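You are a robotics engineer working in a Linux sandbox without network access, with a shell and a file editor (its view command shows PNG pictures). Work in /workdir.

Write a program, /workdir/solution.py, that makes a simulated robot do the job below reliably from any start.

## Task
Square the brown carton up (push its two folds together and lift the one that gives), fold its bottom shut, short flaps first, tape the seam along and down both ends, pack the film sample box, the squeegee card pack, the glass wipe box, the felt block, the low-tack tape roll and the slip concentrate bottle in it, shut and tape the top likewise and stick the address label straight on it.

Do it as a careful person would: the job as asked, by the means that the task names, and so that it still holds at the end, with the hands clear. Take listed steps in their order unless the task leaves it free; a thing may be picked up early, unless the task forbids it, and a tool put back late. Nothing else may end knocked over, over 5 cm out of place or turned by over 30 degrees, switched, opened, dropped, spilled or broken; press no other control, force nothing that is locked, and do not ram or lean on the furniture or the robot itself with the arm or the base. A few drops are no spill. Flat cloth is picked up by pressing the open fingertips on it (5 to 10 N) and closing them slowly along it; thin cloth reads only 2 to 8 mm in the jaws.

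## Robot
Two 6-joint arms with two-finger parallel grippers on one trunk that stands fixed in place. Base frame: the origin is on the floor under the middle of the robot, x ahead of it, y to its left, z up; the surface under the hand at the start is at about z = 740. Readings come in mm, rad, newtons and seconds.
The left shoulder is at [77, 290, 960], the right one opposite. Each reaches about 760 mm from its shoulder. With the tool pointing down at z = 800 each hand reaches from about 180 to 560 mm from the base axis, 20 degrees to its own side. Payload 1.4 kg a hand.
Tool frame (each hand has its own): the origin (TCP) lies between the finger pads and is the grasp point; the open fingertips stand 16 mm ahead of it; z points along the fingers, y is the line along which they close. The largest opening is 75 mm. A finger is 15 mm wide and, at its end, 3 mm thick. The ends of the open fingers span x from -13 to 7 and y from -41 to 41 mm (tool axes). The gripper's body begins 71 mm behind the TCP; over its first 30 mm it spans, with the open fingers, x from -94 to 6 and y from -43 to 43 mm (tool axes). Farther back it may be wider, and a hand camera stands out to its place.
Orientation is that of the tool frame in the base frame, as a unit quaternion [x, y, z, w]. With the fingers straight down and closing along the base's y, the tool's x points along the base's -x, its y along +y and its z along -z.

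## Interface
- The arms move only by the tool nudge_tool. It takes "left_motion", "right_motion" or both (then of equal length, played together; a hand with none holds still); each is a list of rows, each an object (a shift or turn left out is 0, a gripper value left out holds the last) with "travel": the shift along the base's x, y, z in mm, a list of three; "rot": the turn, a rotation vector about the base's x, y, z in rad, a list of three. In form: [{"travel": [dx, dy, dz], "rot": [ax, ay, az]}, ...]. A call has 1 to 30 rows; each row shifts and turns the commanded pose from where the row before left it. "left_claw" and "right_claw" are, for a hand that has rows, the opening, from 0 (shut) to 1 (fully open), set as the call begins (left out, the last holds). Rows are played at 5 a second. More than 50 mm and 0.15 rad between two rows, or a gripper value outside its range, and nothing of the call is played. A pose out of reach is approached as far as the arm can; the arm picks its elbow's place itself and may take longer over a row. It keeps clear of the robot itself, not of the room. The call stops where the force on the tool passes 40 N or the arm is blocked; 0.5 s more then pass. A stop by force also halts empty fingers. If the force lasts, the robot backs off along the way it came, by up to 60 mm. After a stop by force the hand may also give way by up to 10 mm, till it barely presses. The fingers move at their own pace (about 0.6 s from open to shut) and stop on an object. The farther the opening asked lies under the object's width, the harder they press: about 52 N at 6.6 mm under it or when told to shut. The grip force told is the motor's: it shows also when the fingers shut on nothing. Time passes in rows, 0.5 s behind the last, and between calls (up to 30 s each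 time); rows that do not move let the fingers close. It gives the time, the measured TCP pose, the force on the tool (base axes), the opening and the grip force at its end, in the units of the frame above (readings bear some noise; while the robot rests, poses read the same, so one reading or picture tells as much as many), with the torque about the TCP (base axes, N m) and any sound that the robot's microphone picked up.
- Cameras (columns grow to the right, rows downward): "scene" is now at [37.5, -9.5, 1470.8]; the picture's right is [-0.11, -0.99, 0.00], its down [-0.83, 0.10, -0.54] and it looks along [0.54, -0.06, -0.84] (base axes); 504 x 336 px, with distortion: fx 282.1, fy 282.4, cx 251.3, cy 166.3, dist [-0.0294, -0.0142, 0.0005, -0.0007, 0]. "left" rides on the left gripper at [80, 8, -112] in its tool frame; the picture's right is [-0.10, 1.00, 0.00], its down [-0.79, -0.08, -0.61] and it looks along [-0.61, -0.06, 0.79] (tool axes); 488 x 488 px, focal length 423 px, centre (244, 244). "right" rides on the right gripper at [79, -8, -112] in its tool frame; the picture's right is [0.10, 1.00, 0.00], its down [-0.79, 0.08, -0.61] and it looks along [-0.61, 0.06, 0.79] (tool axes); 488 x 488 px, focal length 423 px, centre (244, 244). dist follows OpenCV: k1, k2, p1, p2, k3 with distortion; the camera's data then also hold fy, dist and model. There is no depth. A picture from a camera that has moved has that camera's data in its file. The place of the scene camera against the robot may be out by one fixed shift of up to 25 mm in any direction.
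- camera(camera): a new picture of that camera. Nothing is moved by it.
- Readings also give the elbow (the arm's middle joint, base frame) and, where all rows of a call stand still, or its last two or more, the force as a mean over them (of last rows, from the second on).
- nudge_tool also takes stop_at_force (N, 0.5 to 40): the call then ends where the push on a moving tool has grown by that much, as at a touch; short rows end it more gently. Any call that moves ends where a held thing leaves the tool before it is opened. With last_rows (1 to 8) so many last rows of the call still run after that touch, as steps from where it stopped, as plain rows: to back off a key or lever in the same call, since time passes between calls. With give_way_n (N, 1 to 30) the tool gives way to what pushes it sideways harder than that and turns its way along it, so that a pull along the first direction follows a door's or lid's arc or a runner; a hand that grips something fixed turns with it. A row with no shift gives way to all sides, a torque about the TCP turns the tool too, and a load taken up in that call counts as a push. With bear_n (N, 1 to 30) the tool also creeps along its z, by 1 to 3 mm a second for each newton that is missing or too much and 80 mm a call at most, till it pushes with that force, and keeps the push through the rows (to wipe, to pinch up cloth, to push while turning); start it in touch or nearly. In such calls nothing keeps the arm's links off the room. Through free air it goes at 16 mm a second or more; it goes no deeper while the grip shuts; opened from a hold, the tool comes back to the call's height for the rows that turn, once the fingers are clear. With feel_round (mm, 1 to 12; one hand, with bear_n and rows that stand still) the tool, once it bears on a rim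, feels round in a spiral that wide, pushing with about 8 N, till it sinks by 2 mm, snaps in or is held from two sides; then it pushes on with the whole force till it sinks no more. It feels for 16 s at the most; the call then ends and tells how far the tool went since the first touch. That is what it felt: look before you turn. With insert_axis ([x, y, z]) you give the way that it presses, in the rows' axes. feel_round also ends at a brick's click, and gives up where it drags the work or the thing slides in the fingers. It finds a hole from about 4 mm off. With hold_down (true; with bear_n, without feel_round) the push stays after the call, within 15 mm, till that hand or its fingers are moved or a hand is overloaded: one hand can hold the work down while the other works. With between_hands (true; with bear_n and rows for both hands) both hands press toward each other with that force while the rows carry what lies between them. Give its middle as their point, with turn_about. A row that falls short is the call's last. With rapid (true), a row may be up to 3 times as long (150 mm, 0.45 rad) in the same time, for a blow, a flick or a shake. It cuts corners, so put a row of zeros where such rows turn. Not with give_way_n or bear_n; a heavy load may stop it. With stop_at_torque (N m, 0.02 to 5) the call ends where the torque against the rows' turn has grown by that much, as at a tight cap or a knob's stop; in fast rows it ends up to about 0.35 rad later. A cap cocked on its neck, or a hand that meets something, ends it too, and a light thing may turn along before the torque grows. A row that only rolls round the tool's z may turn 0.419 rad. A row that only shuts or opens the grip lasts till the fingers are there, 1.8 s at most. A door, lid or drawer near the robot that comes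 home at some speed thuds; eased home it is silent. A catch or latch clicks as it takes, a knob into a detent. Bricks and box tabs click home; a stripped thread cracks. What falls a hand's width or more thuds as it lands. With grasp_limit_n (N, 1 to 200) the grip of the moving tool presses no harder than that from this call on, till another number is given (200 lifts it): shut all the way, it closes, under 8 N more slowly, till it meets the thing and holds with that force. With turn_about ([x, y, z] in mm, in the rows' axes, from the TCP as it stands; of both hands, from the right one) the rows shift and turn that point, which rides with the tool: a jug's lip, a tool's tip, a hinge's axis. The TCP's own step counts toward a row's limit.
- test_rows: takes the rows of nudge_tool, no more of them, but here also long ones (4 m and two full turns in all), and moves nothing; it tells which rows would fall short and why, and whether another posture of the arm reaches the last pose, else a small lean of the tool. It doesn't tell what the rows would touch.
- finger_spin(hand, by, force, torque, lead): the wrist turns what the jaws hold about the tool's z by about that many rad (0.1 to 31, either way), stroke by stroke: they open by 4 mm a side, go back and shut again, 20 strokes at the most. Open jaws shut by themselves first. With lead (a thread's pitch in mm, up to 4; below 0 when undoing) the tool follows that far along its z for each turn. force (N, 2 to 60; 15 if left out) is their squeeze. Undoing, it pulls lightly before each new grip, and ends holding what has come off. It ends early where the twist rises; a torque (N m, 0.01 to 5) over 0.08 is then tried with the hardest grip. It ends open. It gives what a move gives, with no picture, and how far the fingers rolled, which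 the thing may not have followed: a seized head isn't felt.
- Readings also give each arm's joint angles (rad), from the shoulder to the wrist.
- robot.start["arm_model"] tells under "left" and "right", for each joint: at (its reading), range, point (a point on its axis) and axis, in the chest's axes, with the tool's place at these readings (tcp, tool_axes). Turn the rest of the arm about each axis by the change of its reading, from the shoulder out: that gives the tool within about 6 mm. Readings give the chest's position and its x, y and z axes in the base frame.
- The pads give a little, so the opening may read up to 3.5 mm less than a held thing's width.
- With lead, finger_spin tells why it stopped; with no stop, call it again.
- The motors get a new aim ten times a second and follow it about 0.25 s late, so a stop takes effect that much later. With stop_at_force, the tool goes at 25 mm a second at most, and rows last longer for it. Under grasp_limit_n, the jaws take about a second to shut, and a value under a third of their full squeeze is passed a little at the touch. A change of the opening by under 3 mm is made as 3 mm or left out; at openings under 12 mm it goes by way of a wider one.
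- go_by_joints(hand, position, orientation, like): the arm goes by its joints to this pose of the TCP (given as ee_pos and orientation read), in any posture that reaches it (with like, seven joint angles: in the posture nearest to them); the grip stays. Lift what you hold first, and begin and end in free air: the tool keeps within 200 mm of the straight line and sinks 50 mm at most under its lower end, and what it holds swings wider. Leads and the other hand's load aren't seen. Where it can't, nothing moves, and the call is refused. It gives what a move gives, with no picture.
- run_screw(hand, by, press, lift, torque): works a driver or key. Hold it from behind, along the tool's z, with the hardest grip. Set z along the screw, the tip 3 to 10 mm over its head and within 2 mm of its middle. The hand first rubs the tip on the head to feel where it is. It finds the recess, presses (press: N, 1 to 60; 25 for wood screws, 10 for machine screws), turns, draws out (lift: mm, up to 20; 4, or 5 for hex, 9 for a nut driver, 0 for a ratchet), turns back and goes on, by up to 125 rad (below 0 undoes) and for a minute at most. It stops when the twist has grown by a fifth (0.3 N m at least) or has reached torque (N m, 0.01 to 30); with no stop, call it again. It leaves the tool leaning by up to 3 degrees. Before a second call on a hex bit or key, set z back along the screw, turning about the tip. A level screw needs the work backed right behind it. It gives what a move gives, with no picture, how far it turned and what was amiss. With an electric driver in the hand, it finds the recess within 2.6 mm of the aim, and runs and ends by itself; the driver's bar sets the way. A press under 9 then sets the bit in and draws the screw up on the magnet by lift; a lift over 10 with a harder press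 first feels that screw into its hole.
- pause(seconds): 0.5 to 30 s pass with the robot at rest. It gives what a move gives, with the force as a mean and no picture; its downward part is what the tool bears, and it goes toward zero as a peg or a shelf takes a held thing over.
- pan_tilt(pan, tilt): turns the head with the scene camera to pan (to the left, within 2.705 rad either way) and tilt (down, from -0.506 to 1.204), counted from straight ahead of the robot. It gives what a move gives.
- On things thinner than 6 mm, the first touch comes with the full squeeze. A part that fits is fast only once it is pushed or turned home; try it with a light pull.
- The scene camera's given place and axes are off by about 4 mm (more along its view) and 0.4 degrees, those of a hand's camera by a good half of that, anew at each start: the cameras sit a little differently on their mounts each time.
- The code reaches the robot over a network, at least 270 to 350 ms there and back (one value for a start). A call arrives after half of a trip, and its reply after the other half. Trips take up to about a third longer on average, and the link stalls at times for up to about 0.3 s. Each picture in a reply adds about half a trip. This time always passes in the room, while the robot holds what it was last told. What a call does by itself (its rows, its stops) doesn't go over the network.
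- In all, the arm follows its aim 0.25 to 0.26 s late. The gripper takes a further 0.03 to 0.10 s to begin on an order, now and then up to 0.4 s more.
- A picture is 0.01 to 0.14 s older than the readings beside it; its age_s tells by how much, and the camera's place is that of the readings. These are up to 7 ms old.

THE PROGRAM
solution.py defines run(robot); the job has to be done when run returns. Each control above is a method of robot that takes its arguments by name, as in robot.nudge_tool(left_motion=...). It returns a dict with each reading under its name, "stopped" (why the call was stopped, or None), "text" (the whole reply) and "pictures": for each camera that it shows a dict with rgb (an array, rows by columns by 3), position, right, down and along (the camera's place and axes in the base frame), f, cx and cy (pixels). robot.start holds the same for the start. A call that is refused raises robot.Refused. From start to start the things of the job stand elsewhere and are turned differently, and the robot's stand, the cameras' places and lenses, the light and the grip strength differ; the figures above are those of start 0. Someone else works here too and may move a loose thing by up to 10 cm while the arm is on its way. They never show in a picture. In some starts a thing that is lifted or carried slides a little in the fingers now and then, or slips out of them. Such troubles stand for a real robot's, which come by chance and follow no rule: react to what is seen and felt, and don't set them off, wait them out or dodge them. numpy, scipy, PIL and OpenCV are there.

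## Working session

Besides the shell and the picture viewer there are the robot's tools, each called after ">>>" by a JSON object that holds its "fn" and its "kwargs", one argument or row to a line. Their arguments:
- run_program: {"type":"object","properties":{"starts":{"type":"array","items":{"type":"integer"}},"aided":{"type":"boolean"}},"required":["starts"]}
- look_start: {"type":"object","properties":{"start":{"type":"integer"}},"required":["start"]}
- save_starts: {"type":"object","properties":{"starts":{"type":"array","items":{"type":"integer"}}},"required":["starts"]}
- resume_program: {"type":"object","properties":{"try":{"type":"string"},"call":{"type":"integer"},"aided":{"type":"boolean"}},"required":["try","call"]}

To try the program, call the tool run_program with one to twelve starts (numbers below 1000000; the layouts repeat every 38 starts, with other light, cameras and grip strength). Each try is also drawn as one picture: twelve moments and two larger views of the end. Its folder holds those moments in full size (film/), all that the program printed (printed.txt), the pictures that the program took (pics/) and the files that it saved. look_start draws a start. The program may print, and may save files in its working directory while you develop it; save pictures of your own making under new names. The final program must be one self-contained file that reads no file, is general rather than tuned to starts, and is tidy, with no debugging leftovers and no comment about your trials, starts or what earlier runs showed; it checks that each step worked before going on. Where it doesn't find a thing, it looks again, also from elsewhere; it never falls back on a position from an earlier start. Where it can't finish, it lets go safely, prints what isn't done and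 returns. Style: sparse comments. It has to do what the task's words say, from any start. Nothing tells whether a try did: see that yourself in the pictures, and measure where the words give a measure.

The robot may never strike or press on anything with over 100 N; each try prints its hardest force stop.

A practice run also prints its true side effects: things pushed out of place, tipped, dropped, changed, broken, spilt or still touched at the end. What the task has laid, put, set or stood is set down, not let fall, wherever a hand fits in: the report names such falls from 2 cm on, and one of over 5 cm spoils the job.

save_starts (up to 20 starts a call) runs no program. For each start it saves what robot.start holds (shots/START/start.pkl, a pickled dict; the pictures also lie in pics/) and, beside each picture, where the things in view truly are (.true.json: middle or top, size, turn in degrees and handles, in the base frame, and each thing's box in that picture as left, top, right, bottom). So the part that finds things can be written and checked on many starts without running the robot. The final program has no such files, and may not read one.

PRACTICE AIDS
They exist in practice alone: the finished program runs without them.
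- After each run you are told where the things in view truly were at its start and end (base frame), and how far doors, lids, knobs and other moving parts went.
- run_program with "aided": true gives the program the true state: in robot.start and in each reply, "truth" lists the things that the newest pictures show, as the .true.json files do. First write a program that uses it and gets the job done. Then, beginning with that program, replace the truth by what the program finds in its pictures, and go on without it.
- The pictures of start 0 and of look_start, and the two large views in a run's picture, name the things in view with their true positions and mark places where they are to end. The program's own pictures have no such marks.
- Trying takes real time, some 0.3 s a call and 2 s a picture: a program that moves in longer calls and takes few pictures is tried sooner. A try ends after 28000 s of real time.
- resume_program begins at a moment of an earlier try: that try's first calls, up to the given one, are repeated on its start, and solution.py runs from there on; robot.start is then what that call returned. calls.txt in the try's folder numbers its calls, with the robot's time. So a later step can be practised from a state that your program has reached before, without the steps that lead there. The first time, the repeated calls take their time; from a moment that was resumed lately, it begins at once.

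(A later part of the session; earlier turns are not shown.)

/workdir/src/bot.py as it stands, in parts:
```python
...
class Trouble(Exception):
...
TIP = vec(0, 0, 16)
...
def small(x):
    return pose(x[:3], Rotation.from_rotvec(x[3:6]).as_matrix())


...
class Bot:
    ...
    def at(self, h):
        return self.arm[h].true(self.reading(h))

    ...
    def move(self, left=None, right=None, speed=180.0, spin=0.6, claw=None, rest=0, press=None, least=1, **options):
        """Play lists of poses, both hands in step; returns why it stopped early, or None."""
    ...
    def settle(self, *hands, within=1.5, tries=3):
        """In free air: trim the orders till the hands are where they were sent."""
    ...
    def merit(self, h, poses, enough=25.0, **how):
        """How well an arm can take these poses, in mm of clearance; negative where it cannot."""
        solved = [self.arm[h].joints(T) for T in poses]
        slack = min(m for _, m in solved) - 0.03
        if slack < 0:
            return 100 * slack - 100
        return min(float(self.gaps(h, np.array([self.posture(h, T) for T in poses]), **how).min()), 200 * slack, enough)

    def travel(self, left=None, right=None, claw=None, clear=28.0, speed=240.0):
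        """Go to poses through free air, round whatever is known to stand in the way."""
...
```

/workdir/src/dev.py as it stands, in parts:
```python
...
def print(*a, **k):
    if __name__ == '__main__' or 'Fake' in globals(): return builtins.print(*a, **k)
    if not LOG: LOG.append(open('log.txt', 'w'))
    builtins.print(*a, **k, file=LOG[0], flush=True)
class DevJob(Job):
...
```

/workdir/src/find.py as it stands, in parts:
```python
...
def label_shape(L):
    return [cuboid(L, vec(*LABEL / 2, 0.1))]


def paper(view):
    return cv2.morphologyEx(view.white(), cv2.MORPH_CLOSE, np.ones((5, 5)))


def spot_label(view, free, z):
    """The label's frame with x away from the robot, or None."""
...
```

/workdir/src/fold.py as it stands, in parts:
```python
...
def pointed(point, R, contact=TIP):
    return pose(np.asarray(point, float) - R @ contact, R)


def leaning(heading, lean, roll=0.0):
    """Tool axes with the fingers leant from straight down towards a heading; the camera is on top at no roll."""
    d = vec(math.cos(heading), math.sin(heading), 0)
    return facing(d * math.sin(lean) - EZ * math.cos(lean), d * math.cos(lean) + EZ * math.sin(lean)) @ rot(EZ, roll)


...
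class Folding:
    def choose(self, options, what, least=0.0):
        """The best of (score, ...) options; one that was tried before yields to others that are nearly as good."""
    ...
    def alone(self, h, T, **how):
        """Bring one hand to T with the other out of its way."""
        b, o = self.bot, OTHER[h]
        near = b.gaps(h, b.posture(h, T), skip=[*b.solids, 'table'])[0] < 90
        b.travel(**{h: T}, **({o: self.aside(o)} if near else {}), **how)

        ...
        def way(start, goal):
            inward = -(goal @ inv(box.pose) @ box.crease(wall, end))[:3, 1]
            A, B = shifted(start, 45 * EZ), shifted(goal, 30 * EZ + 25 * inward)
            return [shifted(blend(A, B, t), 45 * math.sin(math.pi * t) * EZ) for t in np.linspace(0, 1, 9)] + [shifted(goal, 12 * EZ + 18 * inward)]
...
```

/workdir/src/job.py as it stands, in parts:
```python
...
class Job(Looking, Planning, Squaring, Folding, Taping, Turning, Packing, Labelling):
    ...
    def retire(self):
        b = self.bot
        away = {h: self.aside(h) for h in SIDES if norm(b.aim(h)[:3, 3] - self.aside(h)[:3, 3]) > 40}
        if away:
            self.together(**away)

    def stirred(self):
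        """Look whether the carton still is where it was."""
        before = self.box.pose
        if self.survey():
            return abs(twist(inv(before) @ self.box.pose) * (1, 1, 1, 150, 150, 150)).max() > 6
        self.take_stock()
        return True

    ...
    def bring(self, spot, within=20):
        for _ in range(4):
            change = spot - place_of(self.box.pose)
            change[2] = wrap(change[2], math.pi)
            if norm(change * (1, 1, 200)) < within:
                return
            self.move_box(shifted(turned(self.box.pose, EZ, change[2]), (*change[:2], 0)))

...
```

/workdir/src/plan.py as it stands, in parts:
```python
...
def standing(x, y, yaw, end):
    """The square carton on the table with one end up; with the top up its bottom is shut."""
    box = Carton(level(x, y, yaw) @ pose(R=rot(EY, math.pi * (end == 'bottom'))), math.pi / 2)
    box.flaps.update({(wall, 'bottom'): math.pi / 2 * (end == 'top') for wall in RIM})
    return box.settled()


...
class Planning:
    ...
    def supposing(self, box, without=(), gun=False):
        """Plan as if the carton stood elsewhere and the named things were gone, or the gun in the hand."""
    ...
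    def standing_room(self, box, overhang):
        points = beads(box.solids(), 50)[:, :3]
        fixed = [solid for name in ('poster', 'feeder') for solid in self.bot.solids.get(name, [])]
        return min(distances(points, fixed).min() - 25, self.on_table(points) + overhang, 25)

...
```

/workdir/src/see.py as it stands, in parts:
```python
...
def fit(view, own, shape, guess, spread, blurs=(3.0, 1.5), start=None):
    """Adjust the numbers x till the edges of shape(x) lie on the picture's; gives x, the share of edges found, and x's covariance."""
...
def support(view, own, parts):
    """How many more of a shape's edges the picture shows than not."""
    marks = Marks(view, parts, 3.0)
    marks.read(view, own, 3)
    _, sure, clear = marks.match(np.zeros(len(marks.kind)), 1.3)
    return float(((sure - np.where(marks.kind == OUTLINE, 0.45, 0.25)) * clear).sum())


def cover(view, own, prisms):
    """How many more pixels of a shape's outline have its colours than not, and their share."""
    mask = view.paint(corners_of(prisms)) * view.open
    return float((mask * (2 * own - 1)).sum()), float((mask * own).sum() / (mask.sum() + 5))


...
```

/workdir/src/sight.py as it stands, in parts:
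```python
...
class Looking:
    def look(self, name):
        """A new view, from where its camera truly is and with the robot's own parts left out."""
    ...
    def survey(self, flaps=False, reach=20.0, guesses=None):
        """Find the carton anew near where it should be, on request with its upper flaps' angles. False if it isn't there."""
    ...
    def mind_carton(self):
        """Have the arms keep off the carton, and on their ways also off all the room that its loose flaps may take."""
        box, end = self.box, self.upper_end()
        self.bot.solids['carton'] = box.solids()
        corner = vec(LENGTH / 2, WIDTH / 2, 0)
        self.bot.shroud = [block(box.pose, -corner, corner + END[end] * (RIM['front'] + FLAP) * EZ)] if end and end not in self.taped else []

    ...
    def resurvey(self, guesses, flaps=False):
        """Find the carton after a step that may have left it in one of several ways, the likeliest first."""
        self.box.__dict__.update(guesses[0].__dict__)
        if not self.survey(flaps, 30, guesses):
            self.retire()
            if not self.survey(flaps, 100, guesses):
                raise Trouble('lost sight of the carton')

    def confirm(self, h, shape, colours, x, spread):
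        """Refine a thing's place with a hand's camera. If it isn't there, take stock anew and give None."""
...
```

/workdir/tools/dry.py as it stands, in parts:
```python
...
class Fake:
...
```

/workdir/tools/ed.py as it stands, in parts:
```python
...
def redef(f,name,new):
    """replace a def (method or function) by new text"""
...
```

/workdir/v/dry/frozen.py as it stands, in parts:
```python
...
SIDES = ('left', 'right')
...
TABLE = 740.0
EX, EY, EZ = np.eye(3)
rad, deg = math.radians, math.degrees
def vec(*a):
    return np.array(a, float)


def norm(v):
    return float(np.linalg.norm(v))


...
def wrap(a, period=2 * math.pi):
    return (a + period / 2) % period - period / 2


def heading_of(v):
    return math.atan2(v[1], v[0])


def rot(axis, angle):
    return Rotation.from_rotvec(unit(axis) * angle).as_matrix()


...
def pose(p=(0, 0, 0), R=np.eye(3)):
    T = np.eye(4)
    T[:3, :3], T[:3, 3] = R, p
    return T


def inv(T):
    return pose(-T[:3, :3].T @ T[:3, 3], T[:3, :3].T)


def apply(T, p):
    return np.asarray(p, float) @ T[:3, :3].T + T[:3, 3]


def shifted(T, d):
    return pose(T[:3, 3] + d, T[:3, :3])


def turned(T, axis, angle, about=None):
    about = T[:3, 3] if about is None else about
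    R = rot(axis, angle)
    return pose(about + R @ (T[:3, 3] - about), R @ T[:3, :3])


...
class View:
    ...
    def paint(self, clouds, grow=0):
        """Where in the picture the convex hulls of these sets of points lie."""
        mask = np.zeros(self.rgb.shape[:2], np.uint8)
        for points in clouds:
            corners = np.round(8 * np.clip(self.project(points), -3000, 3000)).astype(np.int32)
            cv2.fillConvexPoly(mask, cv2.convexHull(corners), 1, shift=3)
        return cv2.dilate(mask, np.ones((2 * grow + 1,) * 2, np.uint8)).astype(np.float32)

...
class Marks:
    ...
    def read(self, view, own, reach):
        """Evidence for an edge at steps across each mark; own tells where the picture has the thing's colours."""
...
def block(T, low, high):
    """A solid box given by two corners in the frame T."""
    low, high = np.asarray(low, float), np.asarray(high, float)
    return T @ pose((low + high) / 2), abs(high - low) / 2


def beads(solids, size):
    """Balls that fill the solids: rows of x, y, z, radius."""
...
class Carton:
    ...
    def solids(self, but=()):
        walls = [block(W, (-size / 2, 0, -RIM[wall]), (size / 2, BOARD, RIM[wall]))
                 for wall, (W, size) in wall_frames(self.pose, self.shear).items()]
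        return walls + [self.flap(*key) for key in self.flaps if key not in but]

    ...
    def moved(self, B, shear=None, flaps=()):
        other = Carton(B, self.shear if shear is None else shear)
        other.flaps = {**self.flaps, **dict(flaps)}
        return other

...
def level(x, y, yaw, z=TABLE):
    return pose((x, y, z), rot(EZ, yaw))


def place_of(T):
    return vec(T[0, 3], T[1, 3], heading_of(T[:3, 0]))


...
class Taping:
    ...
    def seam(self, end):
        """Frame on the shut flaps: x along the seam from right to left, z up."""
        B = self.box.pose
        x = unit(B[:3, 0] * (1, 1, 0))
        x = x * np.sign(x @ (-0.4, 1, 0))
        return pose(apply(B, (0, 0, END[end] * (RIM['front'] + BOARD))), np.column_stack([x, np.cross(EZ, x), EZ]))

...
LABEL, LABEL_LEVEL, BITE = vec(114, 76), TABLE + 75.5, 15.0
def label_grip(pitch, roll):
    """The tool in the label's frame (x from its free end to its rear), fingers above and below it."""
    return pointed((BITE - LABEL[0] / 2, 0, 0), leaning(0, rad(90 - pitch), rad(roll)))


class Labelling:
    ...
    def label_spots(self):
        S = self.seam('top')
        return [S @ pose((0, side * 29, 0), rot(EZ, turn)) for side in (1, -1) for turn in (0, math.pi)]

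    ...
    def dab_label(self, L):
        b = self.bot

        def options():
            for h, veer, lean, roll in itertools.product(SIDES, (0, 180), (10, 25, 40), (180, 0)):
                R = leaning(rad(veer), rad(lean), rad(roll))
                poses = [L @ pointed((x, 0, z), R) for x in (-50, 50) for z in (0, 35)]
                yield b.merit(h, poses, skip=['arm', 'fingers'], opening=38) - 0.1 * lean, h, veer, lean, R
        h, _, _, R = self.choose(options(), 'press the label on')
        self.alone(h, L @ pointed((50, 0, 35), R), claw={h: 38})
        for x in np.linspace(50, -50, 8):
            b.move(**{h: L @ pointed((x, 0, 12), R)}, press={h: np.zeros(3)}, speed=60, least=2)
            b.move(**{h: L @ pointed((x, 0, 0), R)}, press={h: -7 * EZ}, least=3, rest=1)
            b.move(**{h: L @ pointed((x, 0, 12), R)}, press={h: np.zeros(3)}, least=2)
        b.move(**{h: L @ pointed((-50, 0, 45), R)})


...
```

```bash
cd /workdir; cat > tools/labelmap2.py <<'E'
import sys; sys.argv=sys.argv[:1]
src=open('/workdir/tools/dry.py').read().split("if __name__=='__main__':")[0]; exec(src)
def grip(pitch,roll,psi): return pose((BITE-LABEL[0]/2,0,0),leaning(0,rad(90-pitch),rad(roll))@rot(EY,rad(psi)))@pose(-TIP)
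F=Fake('22'); j=DevJob(F); b=j.bot; b.solids={}
j.taped={'top','bottom'}
for roll in (90,-90):
 for hd in (135,150,165,180):
  print('roll',roll,'heading',hd)
  for x in (380,420,460,500):
    o=[]
    for y in (-130,-85,-40,0,40):
        box=standing(x,y,rad(hd),'top'); box.flaps.update({k:math.pi/2 for k in box.flaps}); j.box=box; j.mind_carton()
        o.append(max((b.merit('right',[T,T@pose((0,0,-40)),shifted(T,50*EZ)],skip=['arm','fingers'],opening=0),k) for k,g in enumerate(j.label_spots()) for T in [shifted(g@grip(35,roll,0),3*EZ)]))
    print('  ',x,' '.join('%4d/%d'%a for a in o))
for s in range(38):
    F=Fake(str(s)); j=DevJob(F); b=j.bot
    for g in j.goods: del b.solids[g.name]
    del b.solids['carton']
    print(s,(place_of(j.label)*(1,1,57.3)).round(),' '.join('%4d'%b.merit('right',[T,T@pose((0,0,-45)),shifted(T,50*EZ)],skip=['arm','fingers'],opening=24) for roll in (90,-90) for p in (10,20,30,40) for T in [j.label@grip(p,roll,0)]),end='\n' if s%2 else ' | ')
E
python3 tools/labelmap2.py
```

```text
roll 90 heading 135
   380   13/3   12/1 -115/1 -133/0 -144/0
   420   13/3   13/1 -114/1 -145/1 -150/0
   460   13/3   13/1 -118/1 -142/1 -162/0
   500   13/3   13/1 -125/1 -155/1 -180/0
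roll 90 heading 150
   380   13/3   13/3   13/3   13/1 -104/1
   420   13/1   13/3   13/1   13/1    0/1
   460   13/3   13/1   13/3   13/1    3/1
   500   13/3   13/1   13/3   13/1 -121/1
roll 90 heading 165
   380   13/1   13/3   13/3   13/1   13/3
   420   13/3   13/3   13/3   13/3   13/1
   460   13/1   13/3   13/1   13/3   13/3
   500   13/3   13/1   13/1   13/3   13/1
roll 90 heading 180
   380   13/1   13/3   13/1   13/1   13/1
   420   13/3   13/1   13/1   13/3   13/3
   460   13/3   13/3   13/1   13/3   13/1
   500   13/3   13/1   13/1   13/3   13/1
roll -90 heading 135
   380 -162/1 -153/1 -146/1 -142/1 -138/1
   420 -176/0 -168/1 -160/1 -154/1 -149/1
   460 -193/0 -183/1 -173/1 -165/1 -160/1
   500 -211/1 -197/1 -186/1 -177/1 -170/1
roll -90 heading 150
   380 -184/0 -180/0 -176/0 -180/1 -175/1
   420 -193/0 -198/0 -206/1 -197/1 -190/1
   460 -188/1 -203/1 -207/1 -209/1 -205/1
   500 -171/1 -186/1 -198/1 -208/1 -206/1
roll -90 heading 165
   380 -172/1 -188/1 -199/1 -206/1 -209/1
   420 -147/1 -163/1 -177/1 -186/1 -193/1
   460 -130/1 -145/1 -158/1 -168/1 -177/1
   500 -119/1 -132/1 -144/1 -154/1 -163/1
roll -90 heading 180
   380 -107/1 -125/1 -139/1 -148/1 -156/1
   420  -13/1 -109/1 -121/1 -131/1 -139/1
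   460   13/1    3/1 -109/1 -118/1 -126/1
   500   13/1   13/1 -101/1 -109/1 -116/1
0 [ 630. -435.    0.] -107   25   25   25  -15    0   13   25 | 1 [ 680. -285.    0.]   13   25   25   25  -15    0   13   25
2 [ 630. -335.    0.] -113   25   25   25 -108    0   13   25 | 3 [ 784. -308.   -9.]   25   25   25   25    1   17   25   25
4 [ 630. -385.    0.] -112   25   25   25 -101    2   15   25 | 5 [ 530. -385.    0.] -159 -108   25   25 -136    0   13   25
6 [ 545. -377.   -3.] -151 -102   25   25 -138    0   13   25 | 7 [ 530. -435.    0.] -148    3   25   25 -118    0   13   25
8 [ 637. -379.    4.] -109   25   25   25   -1   14   25   25 | 9 [ 574. -303.    0.] -136   18   25   25 -135    0   13   25
10 [ 560. -321.   -9.] -133   25   25   25 -146    1   13   25 | 11 [ 610. -419.    2.] -115    0   13   25  -15    0   13   25
12 [ 513. -348.    0.] -174 -120   25   25 -156 -103   13   25 | 13 [ 580. -324.    0.] -134   20   25   25 -130    0   13   25
14 [ 589. -400.  -14.] -121   25   25   25 -126    5   16   25 | 15 [ 630. -285.    0.] -110   25   25   25 -112    0   13   25
16 [ 659. -443.    0.]    7   25   25   25  -15    0   13   25 | 17 [ 735. -216.  -18.]   25   25   25   25  -15    0   14   16
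18 [ 563. -246.   -3.] -126   25   25   25 -143    6   25   25 | 19 [ 608. -233.    0.] -112   25   25   25 -122    0   13   25
20 [ 580. -385.    0.] -133   22   25   25 -118    0   13   25 | 21 [ 580. -385.    0.] -133   22   25   25 -118   25   25   25
22 [ 680. -435.    0.]   19   25   25   25  -15    0   13   25 | 23 [ 580. -235.    0.] -122   25   25   25 -134    0   13   25
24 [ 563. -291.    0.] -140   13   25   25 -142    0   13   25 | 25 [ 689. -268.    0.]  -14    0   13   25  -15    0   13   25
26 [ 591. -247.    0.] -120   25   25   25 -130    0   13   25 | 27 [ 663. -374.    0.] -100   25   25   25  -15    0   13   25
28 [ 517. -273.    0.] -161 -108   25   25 -170 -117   13   25 | 29 [ 589. -422.    0.] -124   25   25   25 -106    0   13   25
30 [ 695. -444.    0.]   25   25   25   25  -15    0   13   25 | 31 [ 568. -334.    0.] -141   10   25   25 -133    0   13   25
32 [ 585. -332.    0.] -132   23   25   25 -126    0   13   25 | 33 [ 594. -267.    0.] -122   25   25   25 -128    0   13   25
34 [ 637. -378.    0.] -110   25   25   25 -100    0   13   25 | 35 [ 580. -335.    0.] -135   19   25   25 -128    0   13   25
36 [ 630. -235.    0.] -104   25   25   25 -113    0   13   25 | 37 [ 622. -407.    0.] -113   25   25   25  -15    0   13   25
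```

```bash
cd /workdir; sed -n 75,241p src/fold.py; sed -n 75,160p src/square.py; grep -c '>>' runs/063*/log.txt; grep '>>' runs/063*/log.txt runs/061*/log.txt | grep -v heard | cut -c1-200
```

```text
            return [shifted(blend(A, B, t), 45 * math.sin(math.pi * t) * EZ) for t in np.linspace(0, 1, 9)] + [shifted(goal, 12 * EZ + 18 * inward)]
        goals = [(cost, goal) for cost, goal in goals if norm(rotvec(goal @ inv(box.pose))) < 2.1]
        for h, tilt, slant, along, side in itertools.product(SIDES, (15, 25), range(-60, 61, 15), (-40, 0, 40), (1, -1)):
            grip, held = pinch(rad(tilt), rad(slant), along, side), inv(box.pose) @ pinch(0, rad(slant), along, side)
            first = min(b.merit(h, [grip], skip=['carton', 'arm']), b.merit(h, [grip @ pose((0, 0, -55))], opening=60, skip=['arm']))
            for cost, goal in goals if first > 0 else []:
                path = [T @ held for T in way(grip @ inv(held), goal)]
                score = min(first, b.merit(h, path + [goal @ held @ pose((0, 0, -40))], skip=['carton', 'arm']))
                yield score - 0.1 * (tilt - 15) - 0.03 * abs(along) - cost, h, tilt, slant, along, grip, held, path, goal

    def stand_up(self, end, goals):
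        b, box = self.bot, self.box
        h, tilt, _, _, grip, held, path, goal = self.choose(self.pinches(end, goals), 'stand the carton up', -8)
        arm = b.arm[h]
        astride = shifted(grip, -0.9 * tilt * EZ)
        self.alone(h, astride @ pose((0, 0, -55)), claw={h: 60})
        b.settle(h)
        b.move(**{h: astride}, speed=60)
        b.move(**{h: grip}, claw={h: 0}, least=3, rest=2)
        arm.load = (1.0, inv(held)[:3, 3])
        self.note('pinched') #DEV
        b.move(**{h: path[:-1]}, speed=110, spin=0.45, rest=2)
        self.note('path') #DEV
        b.move(**{h: [path[-1], shifted(goal, -4 * EZ) @ held]}, speed=35)
        self.note('down') #DEV
        arm.load = (0.0, np.zeros(3))
        b.move(claw={h: 30}, rest=2)
        self.note('open') #DEV
        b.move(**{h: [goal @ held @ pose((0, 0, -40)), shifted(goal @ held @ pose((0, 0, -50)), 15 * EZ)]}, speed=70)
        self.resurvey([box.moved(goal), box.moved(box.pose)])

    def soles(self, wall, end, hands, shifts):
        """Ways to fold a flap inward, each with its score."""
        b, box = self.bot, self.box
        angles = np.linspace(deg(box.flaps[wall, end]), 86, 10)
        rest = {'carton': box.solids(but=[(wall, end)] + [(w, end) for w in RIM if box.flaps[w, end] > rad(30 if wall in LONG else 70)])}
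        for h, shift, heading, roll in itertools.product(hands, shifts, (0, 20, -20, 180, 160, 200), range(-90, 91, 30)):
            C = shifted(box.crease(wall, end), shift * self.seam(end)[:3, 0])
            steps = list(sole_path(C, rad(heading), rad(roll), angles))
            sweep = [shifted(steps[0][0], 30 * EZ)] + [T for T, _, _ in steps[::3]]
            score = b.merit(h, sweep, skip=['arm'], opening=0, instead=rest)
            yield score - 10 * abs(math.sin(rad(heading))) - 0.04 * (abs(roll) + abs(shift)), h, shift, heading, roll, sweep, steps

    def pins(self, wall, end, beside):
        """Ways to hold a flap down with the left fingertips while the one on the wall beside is folded."""
        b, box = self.bot, self.box
        C, leftward = box.crease(wall, end), self.seam(end)[:3, 0]
        away = np.sign(C[:3, 0] @ (leftward if wall in LONG else C[:3, 3] - box.crease(beside, end)[:3, 3]))
        rest = {'carton': box.solids(but=[(wall, end)])}
        angles = np.linspace(min(box.flaps[wall, end], rad(85)), math.pi / 2, 3)
        for out, veer, lean, roll in itertools.product((65, 85) if wall in LONG else (20, 32), (0, 20, -20), (15, 30, 45, 55), (180, 135, 225, 90, -90)):
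            R = leaning(heading_of(-leftward) + rad(veer), rad(lean), rad(roll))
            poses = [pointed(apply(box.crease(wall, end, a), (away * out, BOARD, 50)), R) for a in angles]
            poses = [shifted(poses[0], z * EZ) for z in (60, 15)] + poses
            yield b.merit('left', poses[::2], skip=['arm', 'fingers'], opening=0, instead=rest) - 0.03 * lean, out, veer, lean, roll, poses

    def pairs(self, soles, pins, besides=()):
        """Ways to fold a flap with the right hand while the left one, also clear of some poses besides, pins another."""
        b = self.bot
        soles, pins = (sorted(options, key=lambda o: -o[0])[:n] for options, n in ((soles, 20), (pins, 50)))
        down, up = (b.arm['left'].balls(np.array([b.posture('left', o[-1][k]) for o in pins]), 0) for k in (-1, 0))
        for score, _, *way, sweep, steps in soles:
            right = [b.arm['right'].balls(b.posture('right', T), 0) for T in [*sweep, *besides]]
            room = np.min([ball_gaps(down, r) for r in right] + [ball_gaps(up, right[-1 if besides else 0])], 0) - 8
            for (own, *how, poses), gap in zip(pins, room):
                yield min(score, own, gap) + 0.1 * min(own, gap, 25), *way, *how, sweep, steps, poses

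    def pin(self, poses, force):
        b = self.bot
        b.move(left=poses[1], speed=80)
        b.settle('left', within=2)
        b.move(left=poses[2:], press={'left': -force * EZ}, speed=35)
        self.note('pinned') #DEV

    def unpin(self, poses):
        self.bot.move(left=poses[1::-1], press={'left': np.zeros(3)}, speed=80)

    def bear(self, h, steps, force):
        """Bring a flap down under the hand's flank; gives the poses passed, which are all unless it jammed or was missed."""
        b = self.bot
        b.settle(h, within=2.5)
        b.move(**{h: steps[0][0]}, speed=50)
        for begin, end in ((1, 3), (3, 5), (5, 7), (7, 10)):
            b.arm[h].contact = steps[end - 2][1]
            stop = b.move(**{h: [T for T, _, _ in steps[begin:end]]}, press={h: force * steps[end - 1][2]}, speed=35)
            self.note('press') #DEV
            if stop or not -28 < b.error(h)[2] < 22:
                return [T for T, _, _ in steps[:end - 1]]
        return [T for T, _, _ in steps]

    def ease(self, h, passed, above):
        back = passed[-2:2:-1] + [shifted(passed[min(2, len(passed) - 1)], 15 * EZ), above]
        self.bot.move(**{h: back}, press={h: np.zeros(3)}, speed=90)
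        self.bot.arm[h].contact = TIP

    def fold_short(self, wall, end, dwell):
        b = self.bot
        h, *_, sweep, steps = self.choose(self.soles(wall, end, SIDES, [0]), 'fold a short %s flap' % end, -8)
        self.alone(h, sweep[0], claw={h: 0})
        if not self.stirred():
            passed = self.bear(h, steps, 5.5)
            if len(passed) == len(steps):
                b.pause(dwell)
                self.box.flaps[wall, end] = rad(50)
            self.ease(h, passed, sweep[0])

    def long_ways(self, wall, end, pins, besides=()):
        return self.pairs(self.soles(wall, end, ['right'], (-15, -45, -70)), pins, besides)

    def fold_long(self, end, near, first, second):
        """Fold both long flaps with the right hand, while the left pins the near short flap and then the first long one."""
        b, box = self.bot, self.box
        what = 'fold the long %s flaps' % end
        *_, sweep, steps, pin = self.choose(self.long_ways(first, end, self.pins(near, end, first)), what, -8)
        self.together(left=pin[0], right=sweep[0], claw={'left': 0, 'right': 0})
        if self.stirred():
            return
        self.pin(pin, 3.5)
        passed = self.bear('right', steps, 8.0)
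        self.unpin(pin)
        if len(passed) == len(steps):
            box.flaps.update({(first, end): rad(90), (near, end): rad(90)})
            self.survey()
            pin = self.choose(self.long_ways(second, end, self.pins(first, end, second), sweep), what, -8)[-1]
            b.travel(left=pin[0])
            self.pin(pin, 6.5)
            self.ease('right', passed, sweep[0])
            self.survey()
            *_, sweep, steps, _ = self.choose(self.long_ways(second, end, [(25, pin[-1:])]), what, -8)
            b.travel(right=sweep[0])
            passed = self.bear('right', steps, 8.0)
            if len(passed) == len(steps):
                b.pause(15)
                box.flaps[second, end] = rad(52)
            self.unpin([pin[0], shifted(pin[1], 10 * EZ)])
            box.flaps[first, end] = rad(52)
        self.ease('right', passed, sweep[0])

    def straddles(self, wall, end, depth):
        b, box = self.bot, self.box
        C, rest = box.crease(wall, end), {'carton': [box.flap(w, end) for w in LONG]}
        for h, side, lean in itertools.product(SIDES, (1, -1), range(-45, 46, 5)):
            R = facing((math.sin(rad(lean)), 0, -math.cos(rad(lean))), side * EX)
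            poses = [C @ pointed((0.5 * depth * math.tan(rad(lean)), -15, z), R) for z in (65, 20, 0, -depth)]
            score = b.merit(h, poses, skip=['carton', 'arm'], opening=60)
            if score > -10:
                yield min(score, b.merit(h, poses, skip=['arm'], opening=60, instead=rest) + 8) - 0.1 * abs(lean), h, lean, poses

    def break_crease(self, wall, end, depth, gap, dwell):
        """With a finger each side of the wall, bend the flap well past level so that it stays down."""
        b, box = self.bot, self.box
        h, _, (above, touch, level, deep) = self.choose(self.straddles(wall, end, depth), 'set the %s %s flap' % (wall, end), -8)
        self.alone(h, above, claw={h: 60})
        if self.stirred():
            return
        b.settle(h, within=2)
        b.move(**{h: [touch, level]}, press={h: -7 * EZ}, speed=50)
        self.note('level') #DEV
        if b.error(h)[2] < 15:
            b.move(**{h: deep}, press={h: -6 * EZ}, speed=40)
            self.note('deep') #DEV
            b.move(**{h: shifted(deep, 8 * box.crease(wall, end)[:3, 1])}, claw={h: gap}, press={h: -4 * EZ}, least=2, rest=2)
            self.note('squeezed') #DEV
            b.pause(dwell)
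            b.move(**{h: deep}, claw={h: 60}, least=2, rest=1)
            box.flaps[wall, end] = rad(87)
        b.move(**{h: [level, above]}, press={h: np.zeros(3)}, speed=90)
    def slide_flat(self, goal):
        """Slide and turn the flat carton with a fingertip of each hand on it."""
        b, here = self.bot, place_of(self.box.pose)
        change = self.flat_change(goal)
        change *= min(1, rad(50) / (abs(change[2]) + 1e-6))
        path = [level(*(here + t * change), TABLE + 11) for t in np.linspace(0, 1, 7)]

        def options(h):
            for spot, lean, veer in itertools.product([(x, y, 0) for x in (-130, -70, 0, 70, 130) for y in (-85, 0, 85)], (20, 35, 50), (0, 20)):
                points = [apply(P, spot) for P in path]
                poses = [pointed(p, leaning(heading_of(p - (60, SIGN[h] * 300, 0)) + SIGN[h] * rad(-veer), rad(lean), math.pi)) for p in points]
                yield b.merit(h, poses[::3] + [shifted(poses[0], 40 * EZ)], 15, skip=['arm', 'table', 'carton'], opening=0) - 0.05 * lean, vec(*spot), poses

        def pairs():
            lefts, rights = ([o for o in options(h) if o[0] > -5] for h in SIDES)
            balls = [[b.arm[h].balls(np.array([b.posture(h, T) for T in o[2][::3]]), 0) for o in group] for h, group in zip(SIDES, (lefts, rights))]
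            for (left, one), (right, two) in itertools.product(zip(lefts, balls[0]), zip(rights, balls[1])):
                if norm(left[1] - right[1]) > 135:
                    yield min(left[0], right[0], ball_gaps(one, two).min() - 35) - 0.02 * norm(left[1] + right[1]), left[2], right[2]
        poses = dict(zip(SIDES, self.choose(pairs(), 'slide the carton', -10)))
        self.together(**{h: shifted(poses[h][0], 40 * EZ) for h in SIDES}, claw={'left': 0, 'right': 0})
        if self.stirred():
            return
        b.move(**{h: poses[h][0] for h in SIDES}, speed=50)
        b.move(press={h: -7 * EZ for h in SIDES}, least=3)
        b.move(**{h: poses[h][1:] for h in SIDES}, speed=50, rest=1)
        self.note('slid') #DEV
        b.move(press={h: np.zeros(3) for h in SIDES}, least=2)
        b.move(**{h: shifted(poses[h][-1], 40 * EZ) for h in SIDES}, speed=90)
        self.box = lying(*(here + change))
        self.retire()
        self.find_flat()

    def open_flat(self):
        """Push the two folds together and lift the right one, which gives."""
        b, box = self.bot, self.box
        F = self.ground(box.pose)
        _, low, high = self.squaring_merit(F)
        x = F[:3, 0]
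        left, right = F @ prop(low, 25), F @ raiser(high, 2.2)
        self.together(left=shifted(left, 45 * EZ - 13 * x), right=shifted(right, 45 * EZ + 12 * x), claw={'left': 0, 'right': 0})
        if self.stirred():
            return
        b.move(left=shifted(left, 18 * EZ - 13 * x), right=shifted(right, 18 * EZ + 12 * x), speed=80)
        b.settle(*SIDES)
        b.move(left=shifted(left, -13 * x), right=shifted(right, 12 * x), speed=40)
        b.move(left=left, right=right, speed=40)
        b.move(press={'left': 21 * x - 2 * EZ, 'right': -21 * x + 0.5 * EZ}, least=10)
        b.move(right=[F @ raiser(high, a) for a in (6, 12)], speed=10)
        self.note('lift') #DEV
        for angles, force in (((18, 25), 11), ((35, 45), 6), ((55, 65, 75), 4), ((85, 95), 3.5)):
            push = force * F[:3, :3] @ diagonal(angles[-1])
            stop = b.move(right=[F @ raiser(high, a) for a in angles], press={'right': push, 'left': -(push @ x) * x - 2 * EZ}, speed=45)
            self.note('arc') #DEV
            if stop or norm(b.error('right')) > 25:
                break
        back = [F @ raiser(high, a) for a in range(angles[-1], min(angles[-1], 45) - 1, -10)]
        b.move(right=back, press={h: np.zeros(3) for h in SIDES}, speed=70)
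        b.move(left=shifted(left, 50 * EZ - 25 * x), right=shifted(back[-1], 45 * EZ + 35 * x), speed=80)
        self.resurvey([lying_on(F, shear) for shear in (43, 2.2, 20, 65)])

    def set_square(self, most):
        """Bend the walls past square, so far that they spring back to it."""
        b, box = self.bot, self.box
        F, start = self.ground(box.pose), deg(box.shear)
        _, low, high = self.squaring_merit(F)
        x = F[:3, 0]
        left, right = F @ prop(low, 40), F @ fork(high, start)
        self.together(left=shifted(left, 30 * EZ - 20 * x), right=right @ pose((0, 0, -55)), claw={'left': 0, 'right': 30})
        if self.stirred():
            return
        b.move(left=shifted(left, 12 * EZ - 10 * x), right=right @ pose((0, 0, -25)), speed=60)
        b.settle(*SIDES)
        b.move(left=[shifted(left, -10 * x), left], right=[right @ pose((0, 0, -10)), right], speed=30)
        for angles in np.linspace(start, 100, 7)[1:].reshape(2, 3):
            push = 5 * F[:3, :3] @ diagonal(angles[-1])
            b.move(right=[F @ fork(high, a) for a in angles], press={'right': push - 7 * EZ * (angles[-1] > 99), 'left': -(push @ x) * x - 2 * EZ}, speed=45)
            self.note('fork') #DEV
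        b.move(left=shifted(left, 12 * EZ - 35 * x), right=F @ fork(high, 104), press={'left': np.zeros(3), 'right': -10 * EZ - 1.5 * x}, speed=45)
        b.move(left=shifted(left, 70 * EZ - 130 * x), speed=120)
        self.note('alone') #DEV
        b.move(right=[F @ fork(high, a) for a in np.linspace(110, most, 5)], press={'right': -5.5 * EZ}, speed=45, rest=5)
        self.note('most') #DEV
        b.move(right=[F @ fork(high, a) for a in np.linspace(most, 92, 6)[1:]], press={'right': -2 * EZ}, speed=50)
        b.move(right=[F @ fork(high, 86) @ pose((0, 0, z)) for z in (-5, -50)], press={'right': np.zeros(3)}, speed=50)
        self.resurvey([lying_on(F, shear) for shear in (86, 45, 65, 105)])
20
runs/061_start15/log.txt:   >> [197.1] stopped in row 11 (right hand): the held thing left the tool; the commanded pose is now the measured one
runs/061_start15/log.txt:   >> [334.6] stopped in row 8 (right hand): the arm was blocked (hand on something outside); the commanded pose is now the measured one
```

```bash
cd /workdir; grep -n "heard" runs/063*/log.txt | cut -c1-80 | head -12; grep -n "def " src/see.py src/cam.py | cut -c1-150; cat runs/063*/printed.txt | tail -5 | cut -c1-300
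```

```text
64:   >> [490.7] heard: rip
66:   >> [492.8] heard: rip
70:   >> [500.6] heard: rip
72:   >> [506.5] heard: rip
74:   >> [509.6] heard: rip, rip
76:   >> [523.0] heard: rip, rip, rip
78:   >> [527.7] heard: rip, rip
85:   >> [546.0] heard: rip
87:   >> [549.9] heard: rip
90:   >> [551.6] heard: snap
209:   >> [1154.1] heard: rip
211:   >> [1156.0] heard: snap, rip
src/see.py:8:    def __init__(self, T, polygon, low, high):
src/see.py:11:    def corners(self):
src/see.py:14:    def planes(self):
src/see.py:19:    def edges(self):
src/see.py:25:def cuboid(T, half):
src/see.py:29:def drum(T, radius, low, high):
src/see.py:37:    def __init__(self, T, a, b):
src/see.py:40:    def corners(self):
src/see.py:44:def corners_of(prisms):
src/see.py:48:def cast(origin, rays, prisms):
src/see.py:67:    def __init__(self, view, parts, spacing=4.0):
src/see.py:97:    def points(self, corners):
src/see.py:100:    def offsets(self, pixels):
src/see.py:103:    def read(self, view, own, reach):
src/see.py:121:    def match(self, offsets, spread):
src/see.py:129:def slopes(f, x, steps):
src/see.py:134:def fit(view, own, shape, guess, spread, blurs=(3.0, 1.5), start=None):
src/see.py:154:def support(view, own, parts):
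src/see.py:162:def cover(view, own, prisms):
src/see.py:168:def search(view, own, shape, guesses, reach):
src/cam.py:5:def sample(image, pixels):
src/cam.py:11:def ramp(x, zero, one):
src/cam.py:18:    def __init__(self, picture):
src/cam.py:31:    def grey(self):
src/cam.py:38:    def pixels(self):
src/cam.py:41:    def coloured(self, hue, width, saturation):
src/cam.py:46:    def white(self):
src/cam.py:49:    def bend(self, u):
src/cam.py:56:    def project(self, points, camera=None):
src/cam.py:60:    def rays(self, pixels):
src/cam.py:67:    def on_level(self, pixels, z):
src/cam.py:71:    def inside(self, pixels, border=2):
src/cam.py:74:    def paint(self, clouds, grow=0):
src/cam.py:82:    def hide_balls(self, centres, radii):
FAILED after ['put the tape gun back'] Trouble('found no way to take the label')
```

View /workdir/runs/063_start15/film.png

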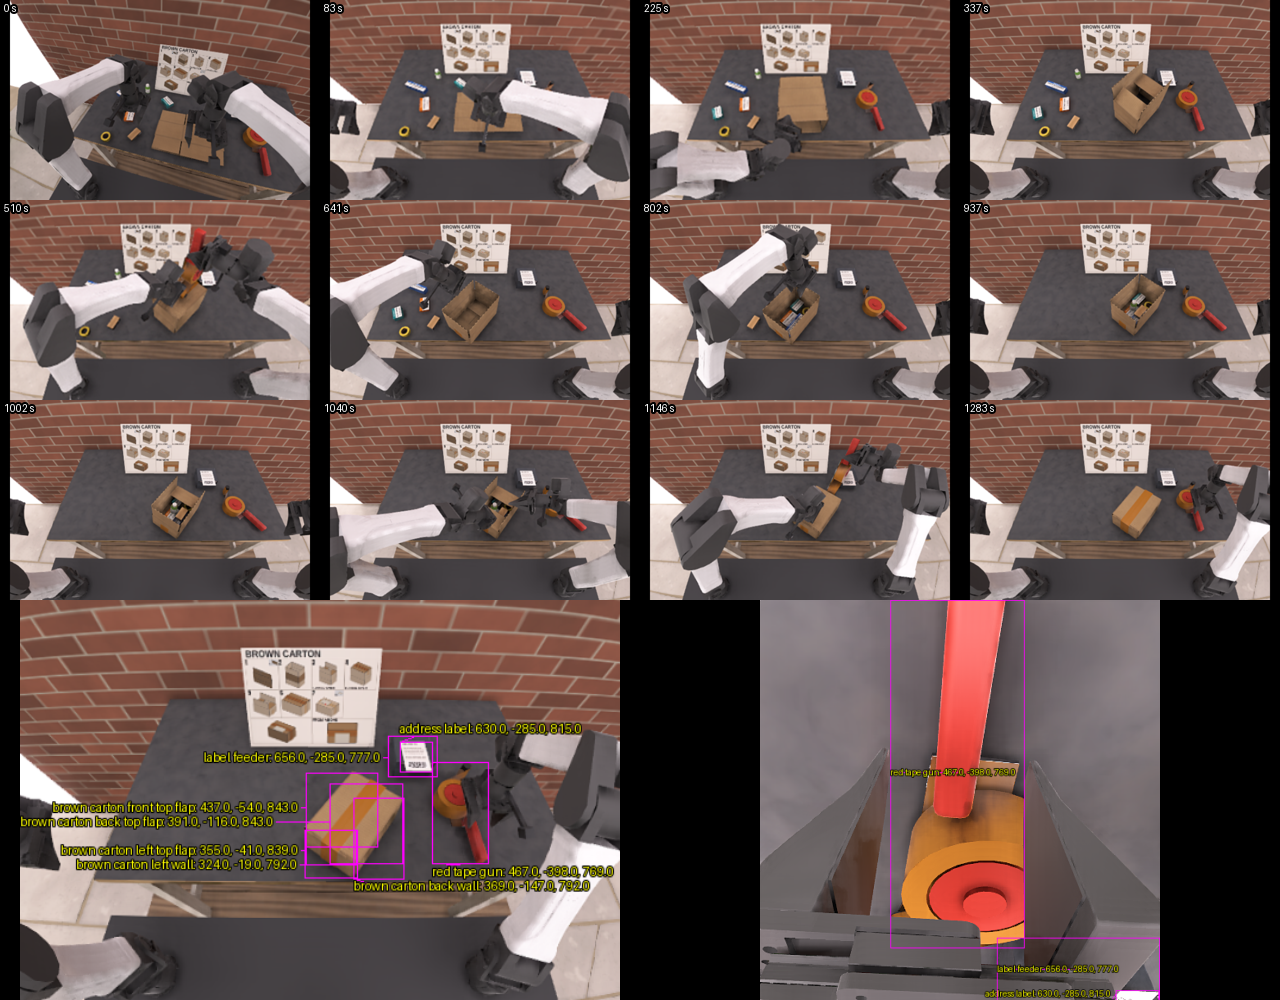

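```bash
cd /workdir; cp -r src bak/src_ctx10a; cat > src/label.py <<'E'


# ---------------------------------------------------------------- labelling

LABEL, LABEL_LEVEL, BITE = vec(114, 76), TABLE + 75.5, 15.0
BITTEN = pose((BITE - LABEL[0] / 2, 0, 0))


def label_grip(pitch):
    """The tool in the label's frame (x from its free end to its rear), fingers above and below it."""
    return BITTEN @ pointed((0, 0, 0), leaning(0, rad(90 - pitch), math.pi / 2))


class Labelling:
    def label_lies(self, L):
        self.label = L
        self.bot.solids['feeder'] = [block(L, (-33, -60, -75), (85, 60, 0))]

    def find_label(self):
        before = place_of(self.label)
        x = self.confirm('right', lambda x: label_shape(level(*x, LABEL_LEVEL)), paper, before, (5, 5, 0.04))
        if x is not None:
            self.label_lies(level(*x, LABEL_LEVEL))
        return x is not None and norm((x - before) * (1, 1, 100)) < 12

    def label_ways(self):
        """Ways to take the label and to lay it along the seam: score, the fingers' pitch and the label's goal."""
        b, how = self.bot, dict(skip=['arm', 'fingers'], opening=24)
        for pitch, side, turn in itertools.product((22, 30, 36), (1, -1), (0, math.pi)):
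            goal = self.seam('top') @ pose((0, side * 29, 0), rot(EZ, turn))
            T, laid = self.label @ label_grip(pitch), shifted(goal @ label_grip(35), 3 * EZ)
            score = min(b.merit('right', [T, T @ pose((0, 0, -45)), shifted(T, 50 * EZ - 50 * self.label[:3, 0])], **how),
                        b.merit('right', [laid, laid @ pose((0, 0, -40)), shifted(laid, 70 * EZ)], **how) + 8)
            yield score - 0.3 * abs(pitch - 30), pitch, goal

    def label_stations(self):
        here = place_of(self.box.pose)
        for spot in [here] + [vec(x, y, rad(a)) for x in (410, 440, 470) for y in (-70, -40, -10, 20) for a in (150, 162)]:
            change = np.r_[spot[:2] - here[:2], wrap(spot[2] - here[2], math.pi)]
            with self.supposing(self.box.moved(shifted(turned(self.box.pose, EZ, change[2]), (*change[:2], 0)))):
                score = min(max(way[0] for way in self.label_ways()), self.standing_room(self.box, 20), 18)
            yield score - 0.03 * norm(change * (1, 1, 150)), spot

    def take_label(self, pitch):
        """Pinch the label's free end and peel it off the feeder; False if it was not where it should be."""
        b = self.bot
        self.alone('right', self.label @ label_grip(pitch) @ pose((0, 0, -45)), claw={'right': 26})
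        b.settle('right')
        if not self.find_label():
            return False
        T, along = self.label @ label_grip(pitch), self.label[:3, 0]
        b.move(right=shifted(T, -22 * along), speed=50)
        b.settle('right')
        b.move(right=T, speed=40)
        b.move(claw={'right': 0}, rest=4)
        b.move(right=[shifted(T, up * EZ - back * along) for back, up in ((3, 12), (12, 30), (30, 50), (50, 60))], speed=25)
        b.arm['right'].holds = beads([block(inv(label_grip(0)), (-30, -38, -10), (57, 38, 4))], 20)
        return True

    def held_label(self):
        """The label's frame as it would be if it lay true in the fingers, seen from where it is; None if it isn't in them."""
        view, root = self.look('scene'), self.bot.at('right') @ inv(label_grip(0)) @ BITTEN

        def shape(x):
            return label_shape(root @ small((x[0], x[1], 0, 0, x[3], x[2])) @ inv(BITTEN))
        start = max((vec(0, 0, a, 0) for a in (0, -0.15, 0.15, -0.3, 0.3)), key=lambda x: support(view, paper(view), shape(x)))
        x, share, _ = fit(view, paper(view), shape, start, (3, 4, 0.1, 0.1), (3, 1.5))
        seen, covered = cover(view, paper(view), shape(x))
        print('   held label v%d' % self.shots, x * (1, 1, 57, 57), share, seen, covered) #DEV
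        return inv(BITTEN @ small((0, x[1], 0, 0, 0, x[2])) @ inv(BITTEN)) if covered > 0.6 else None

    def stick_label(self, goal):
        """Lay the label in the fingers on the carton, its far end first."""
        b = self.bot

        def lowered(height):
            return shifted(goal @ label_grip(32), (height + 3) * EZ + 0.56 * height ** 2 / (LABEL[0] - BITE) * goal[:3, 0])
        before = self.box.pose
        self.alone('right', lowered(75))
        self.survey(reach=70)
        goal = self.box.pose @ inv(before) @ goal
        b.travel(right=lowered(75))
        b.settle('right')
        slip = self.held_label()
        b.arm['right'].holds = np.zeros((0, 4))
        if slip is None:
            raise Trouble('the label is not in the fingers')
        goal = goal @ slip
        b.move(right=[lowered(z) for z in (75, 52, 35, 20, 8, 3)], speed=25, rest=3)
        b.move(right=lowered(6), claw={'right': 12}, rest=4)
        b.move(right=shifted(lowered(6), -32 * goal[:3, 0]), speed=20)
        b.move(right=shifted(lowered(6), 45 * EZ - 45 * goal[:3, 0]), speed=80)

    def laid_label(self):
        """Where the label lies on the carton, or None."""
        self.retire()
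        self.resurvey([self.box])
        view, S = self.look('scene'), self.seam('top')
        return spot_label(view, view.paint([apply(S, [(x, y, 0) for x in (-125, 125) for y in (-90, 90)])]), S[2, 3])

    def dab_label(self, L):
        b = self.bot

        def options():
            for h, veer, lean, roll in itertools.product(SIDES, (0, 180), (10, 25, 40), (180, 0)):
                R = leaning(rad(veer), rad(lean), rad(roll))
                poses = [L @ pointed((x, 0, z), R) for x in (-50, 50) for z in (0, 35)]
                yield b.merit(h, poses, skip=['arm', 'fingers'], opening=38) - 0.1 * lean, h, veer, lean, R
        h, _, _, R = self.choose(options(), 'press the label on')
        before = self.box.pose
        self.alone(h, L @ pointed((50, 0, 35), R), claw={h: 38})
        if self.stirred():
            return self.dab_label(self.box.pose @ inv(before) @ L)
        for x in np.linspace(50, -50, 8):
            b.move(**{h: L @ pointed((x, 0, 12), R)}, speed=60, least=2)
            b.move(**{h: L @ pointed((x, 0, 0), R)}, press={h: -7 * EZ}, least=3, rest=1)
            b.move(**{h: L @ pointed((x, 0, 12), R)}, press={h: np.zeros(3)}, least=2)
        return b.move(**{h: L @ pointed((-50, 0, 45), R)})

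    def put_label(self):
        for _ in range(5):
            L = self.laid_label()
            if L is not None:
                askew = deg(wrap(heading_of(L[:3, 0]) - heading_of(self.box.pose[:3, 0]), math.pi))
                print('   label at', apply(inv(self.seam('top')), L[:3, 3]), askew) #DEV
                self.dab_label(L)
                return print('The label is %.0f degrees askew.' % abs(askew)) if abs(askew) > 8 else None
            self.bring(*self.choose(self.label_stations(), 'label the carton', -8), 14)
            pitch, goal = self.choose(self.label_ways(), 'take the label', -8)
            if self.take_label(pitch):
                self.stick_label(goal)
        raise Trouble('the label is not on the carton')
E
tools/e <<'E'
redef('job','put_label','')
E
sed -n 150,170p src/see.py; cat tools/e | head -30
```

```text
        share = float((np.minimum(sure / 0.75, 1) * outer).sum() / (outer.sum() + 3))
    return x, share, np.linalg.inv(normal)


def support(view, own, parts):
    """How many more of a shape's edges the picture shows than not."""
    marks = Marks(view, parts, 3.0)
    marks.read(view, own, 3)
    _, sure, clear = marks.match(np.zeros(len(marks.kind)), 1.3)
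    return float(((sure - np.where(marks.kind == OUTLINE, 0.45, 0.25)) * clear).sum())


def cover(view, own, prisms):
    """How many more pixels of a shape's outline have its colours than not, and their share."""
    mask = view.paint(corners_of(prisms)) * view.open
    return float((mask * (2 * own - 1)).sum()), float((mask * own).sum() / (mask.sum() + 5))


def search(view, own, shape, guesses, reach):
    """Slide each guess (x, y, ...) by up to reach mm to where its outline covers its colours best; the best come first."""
    gain, found = ((2 * own - 1) * view.open).astype(np.float32), []
#!/bin/bash
cd /workdir; (cat tools/ed.py; cat) | python3 - && tools/mk.sh ${1:-exp/full.py}
```

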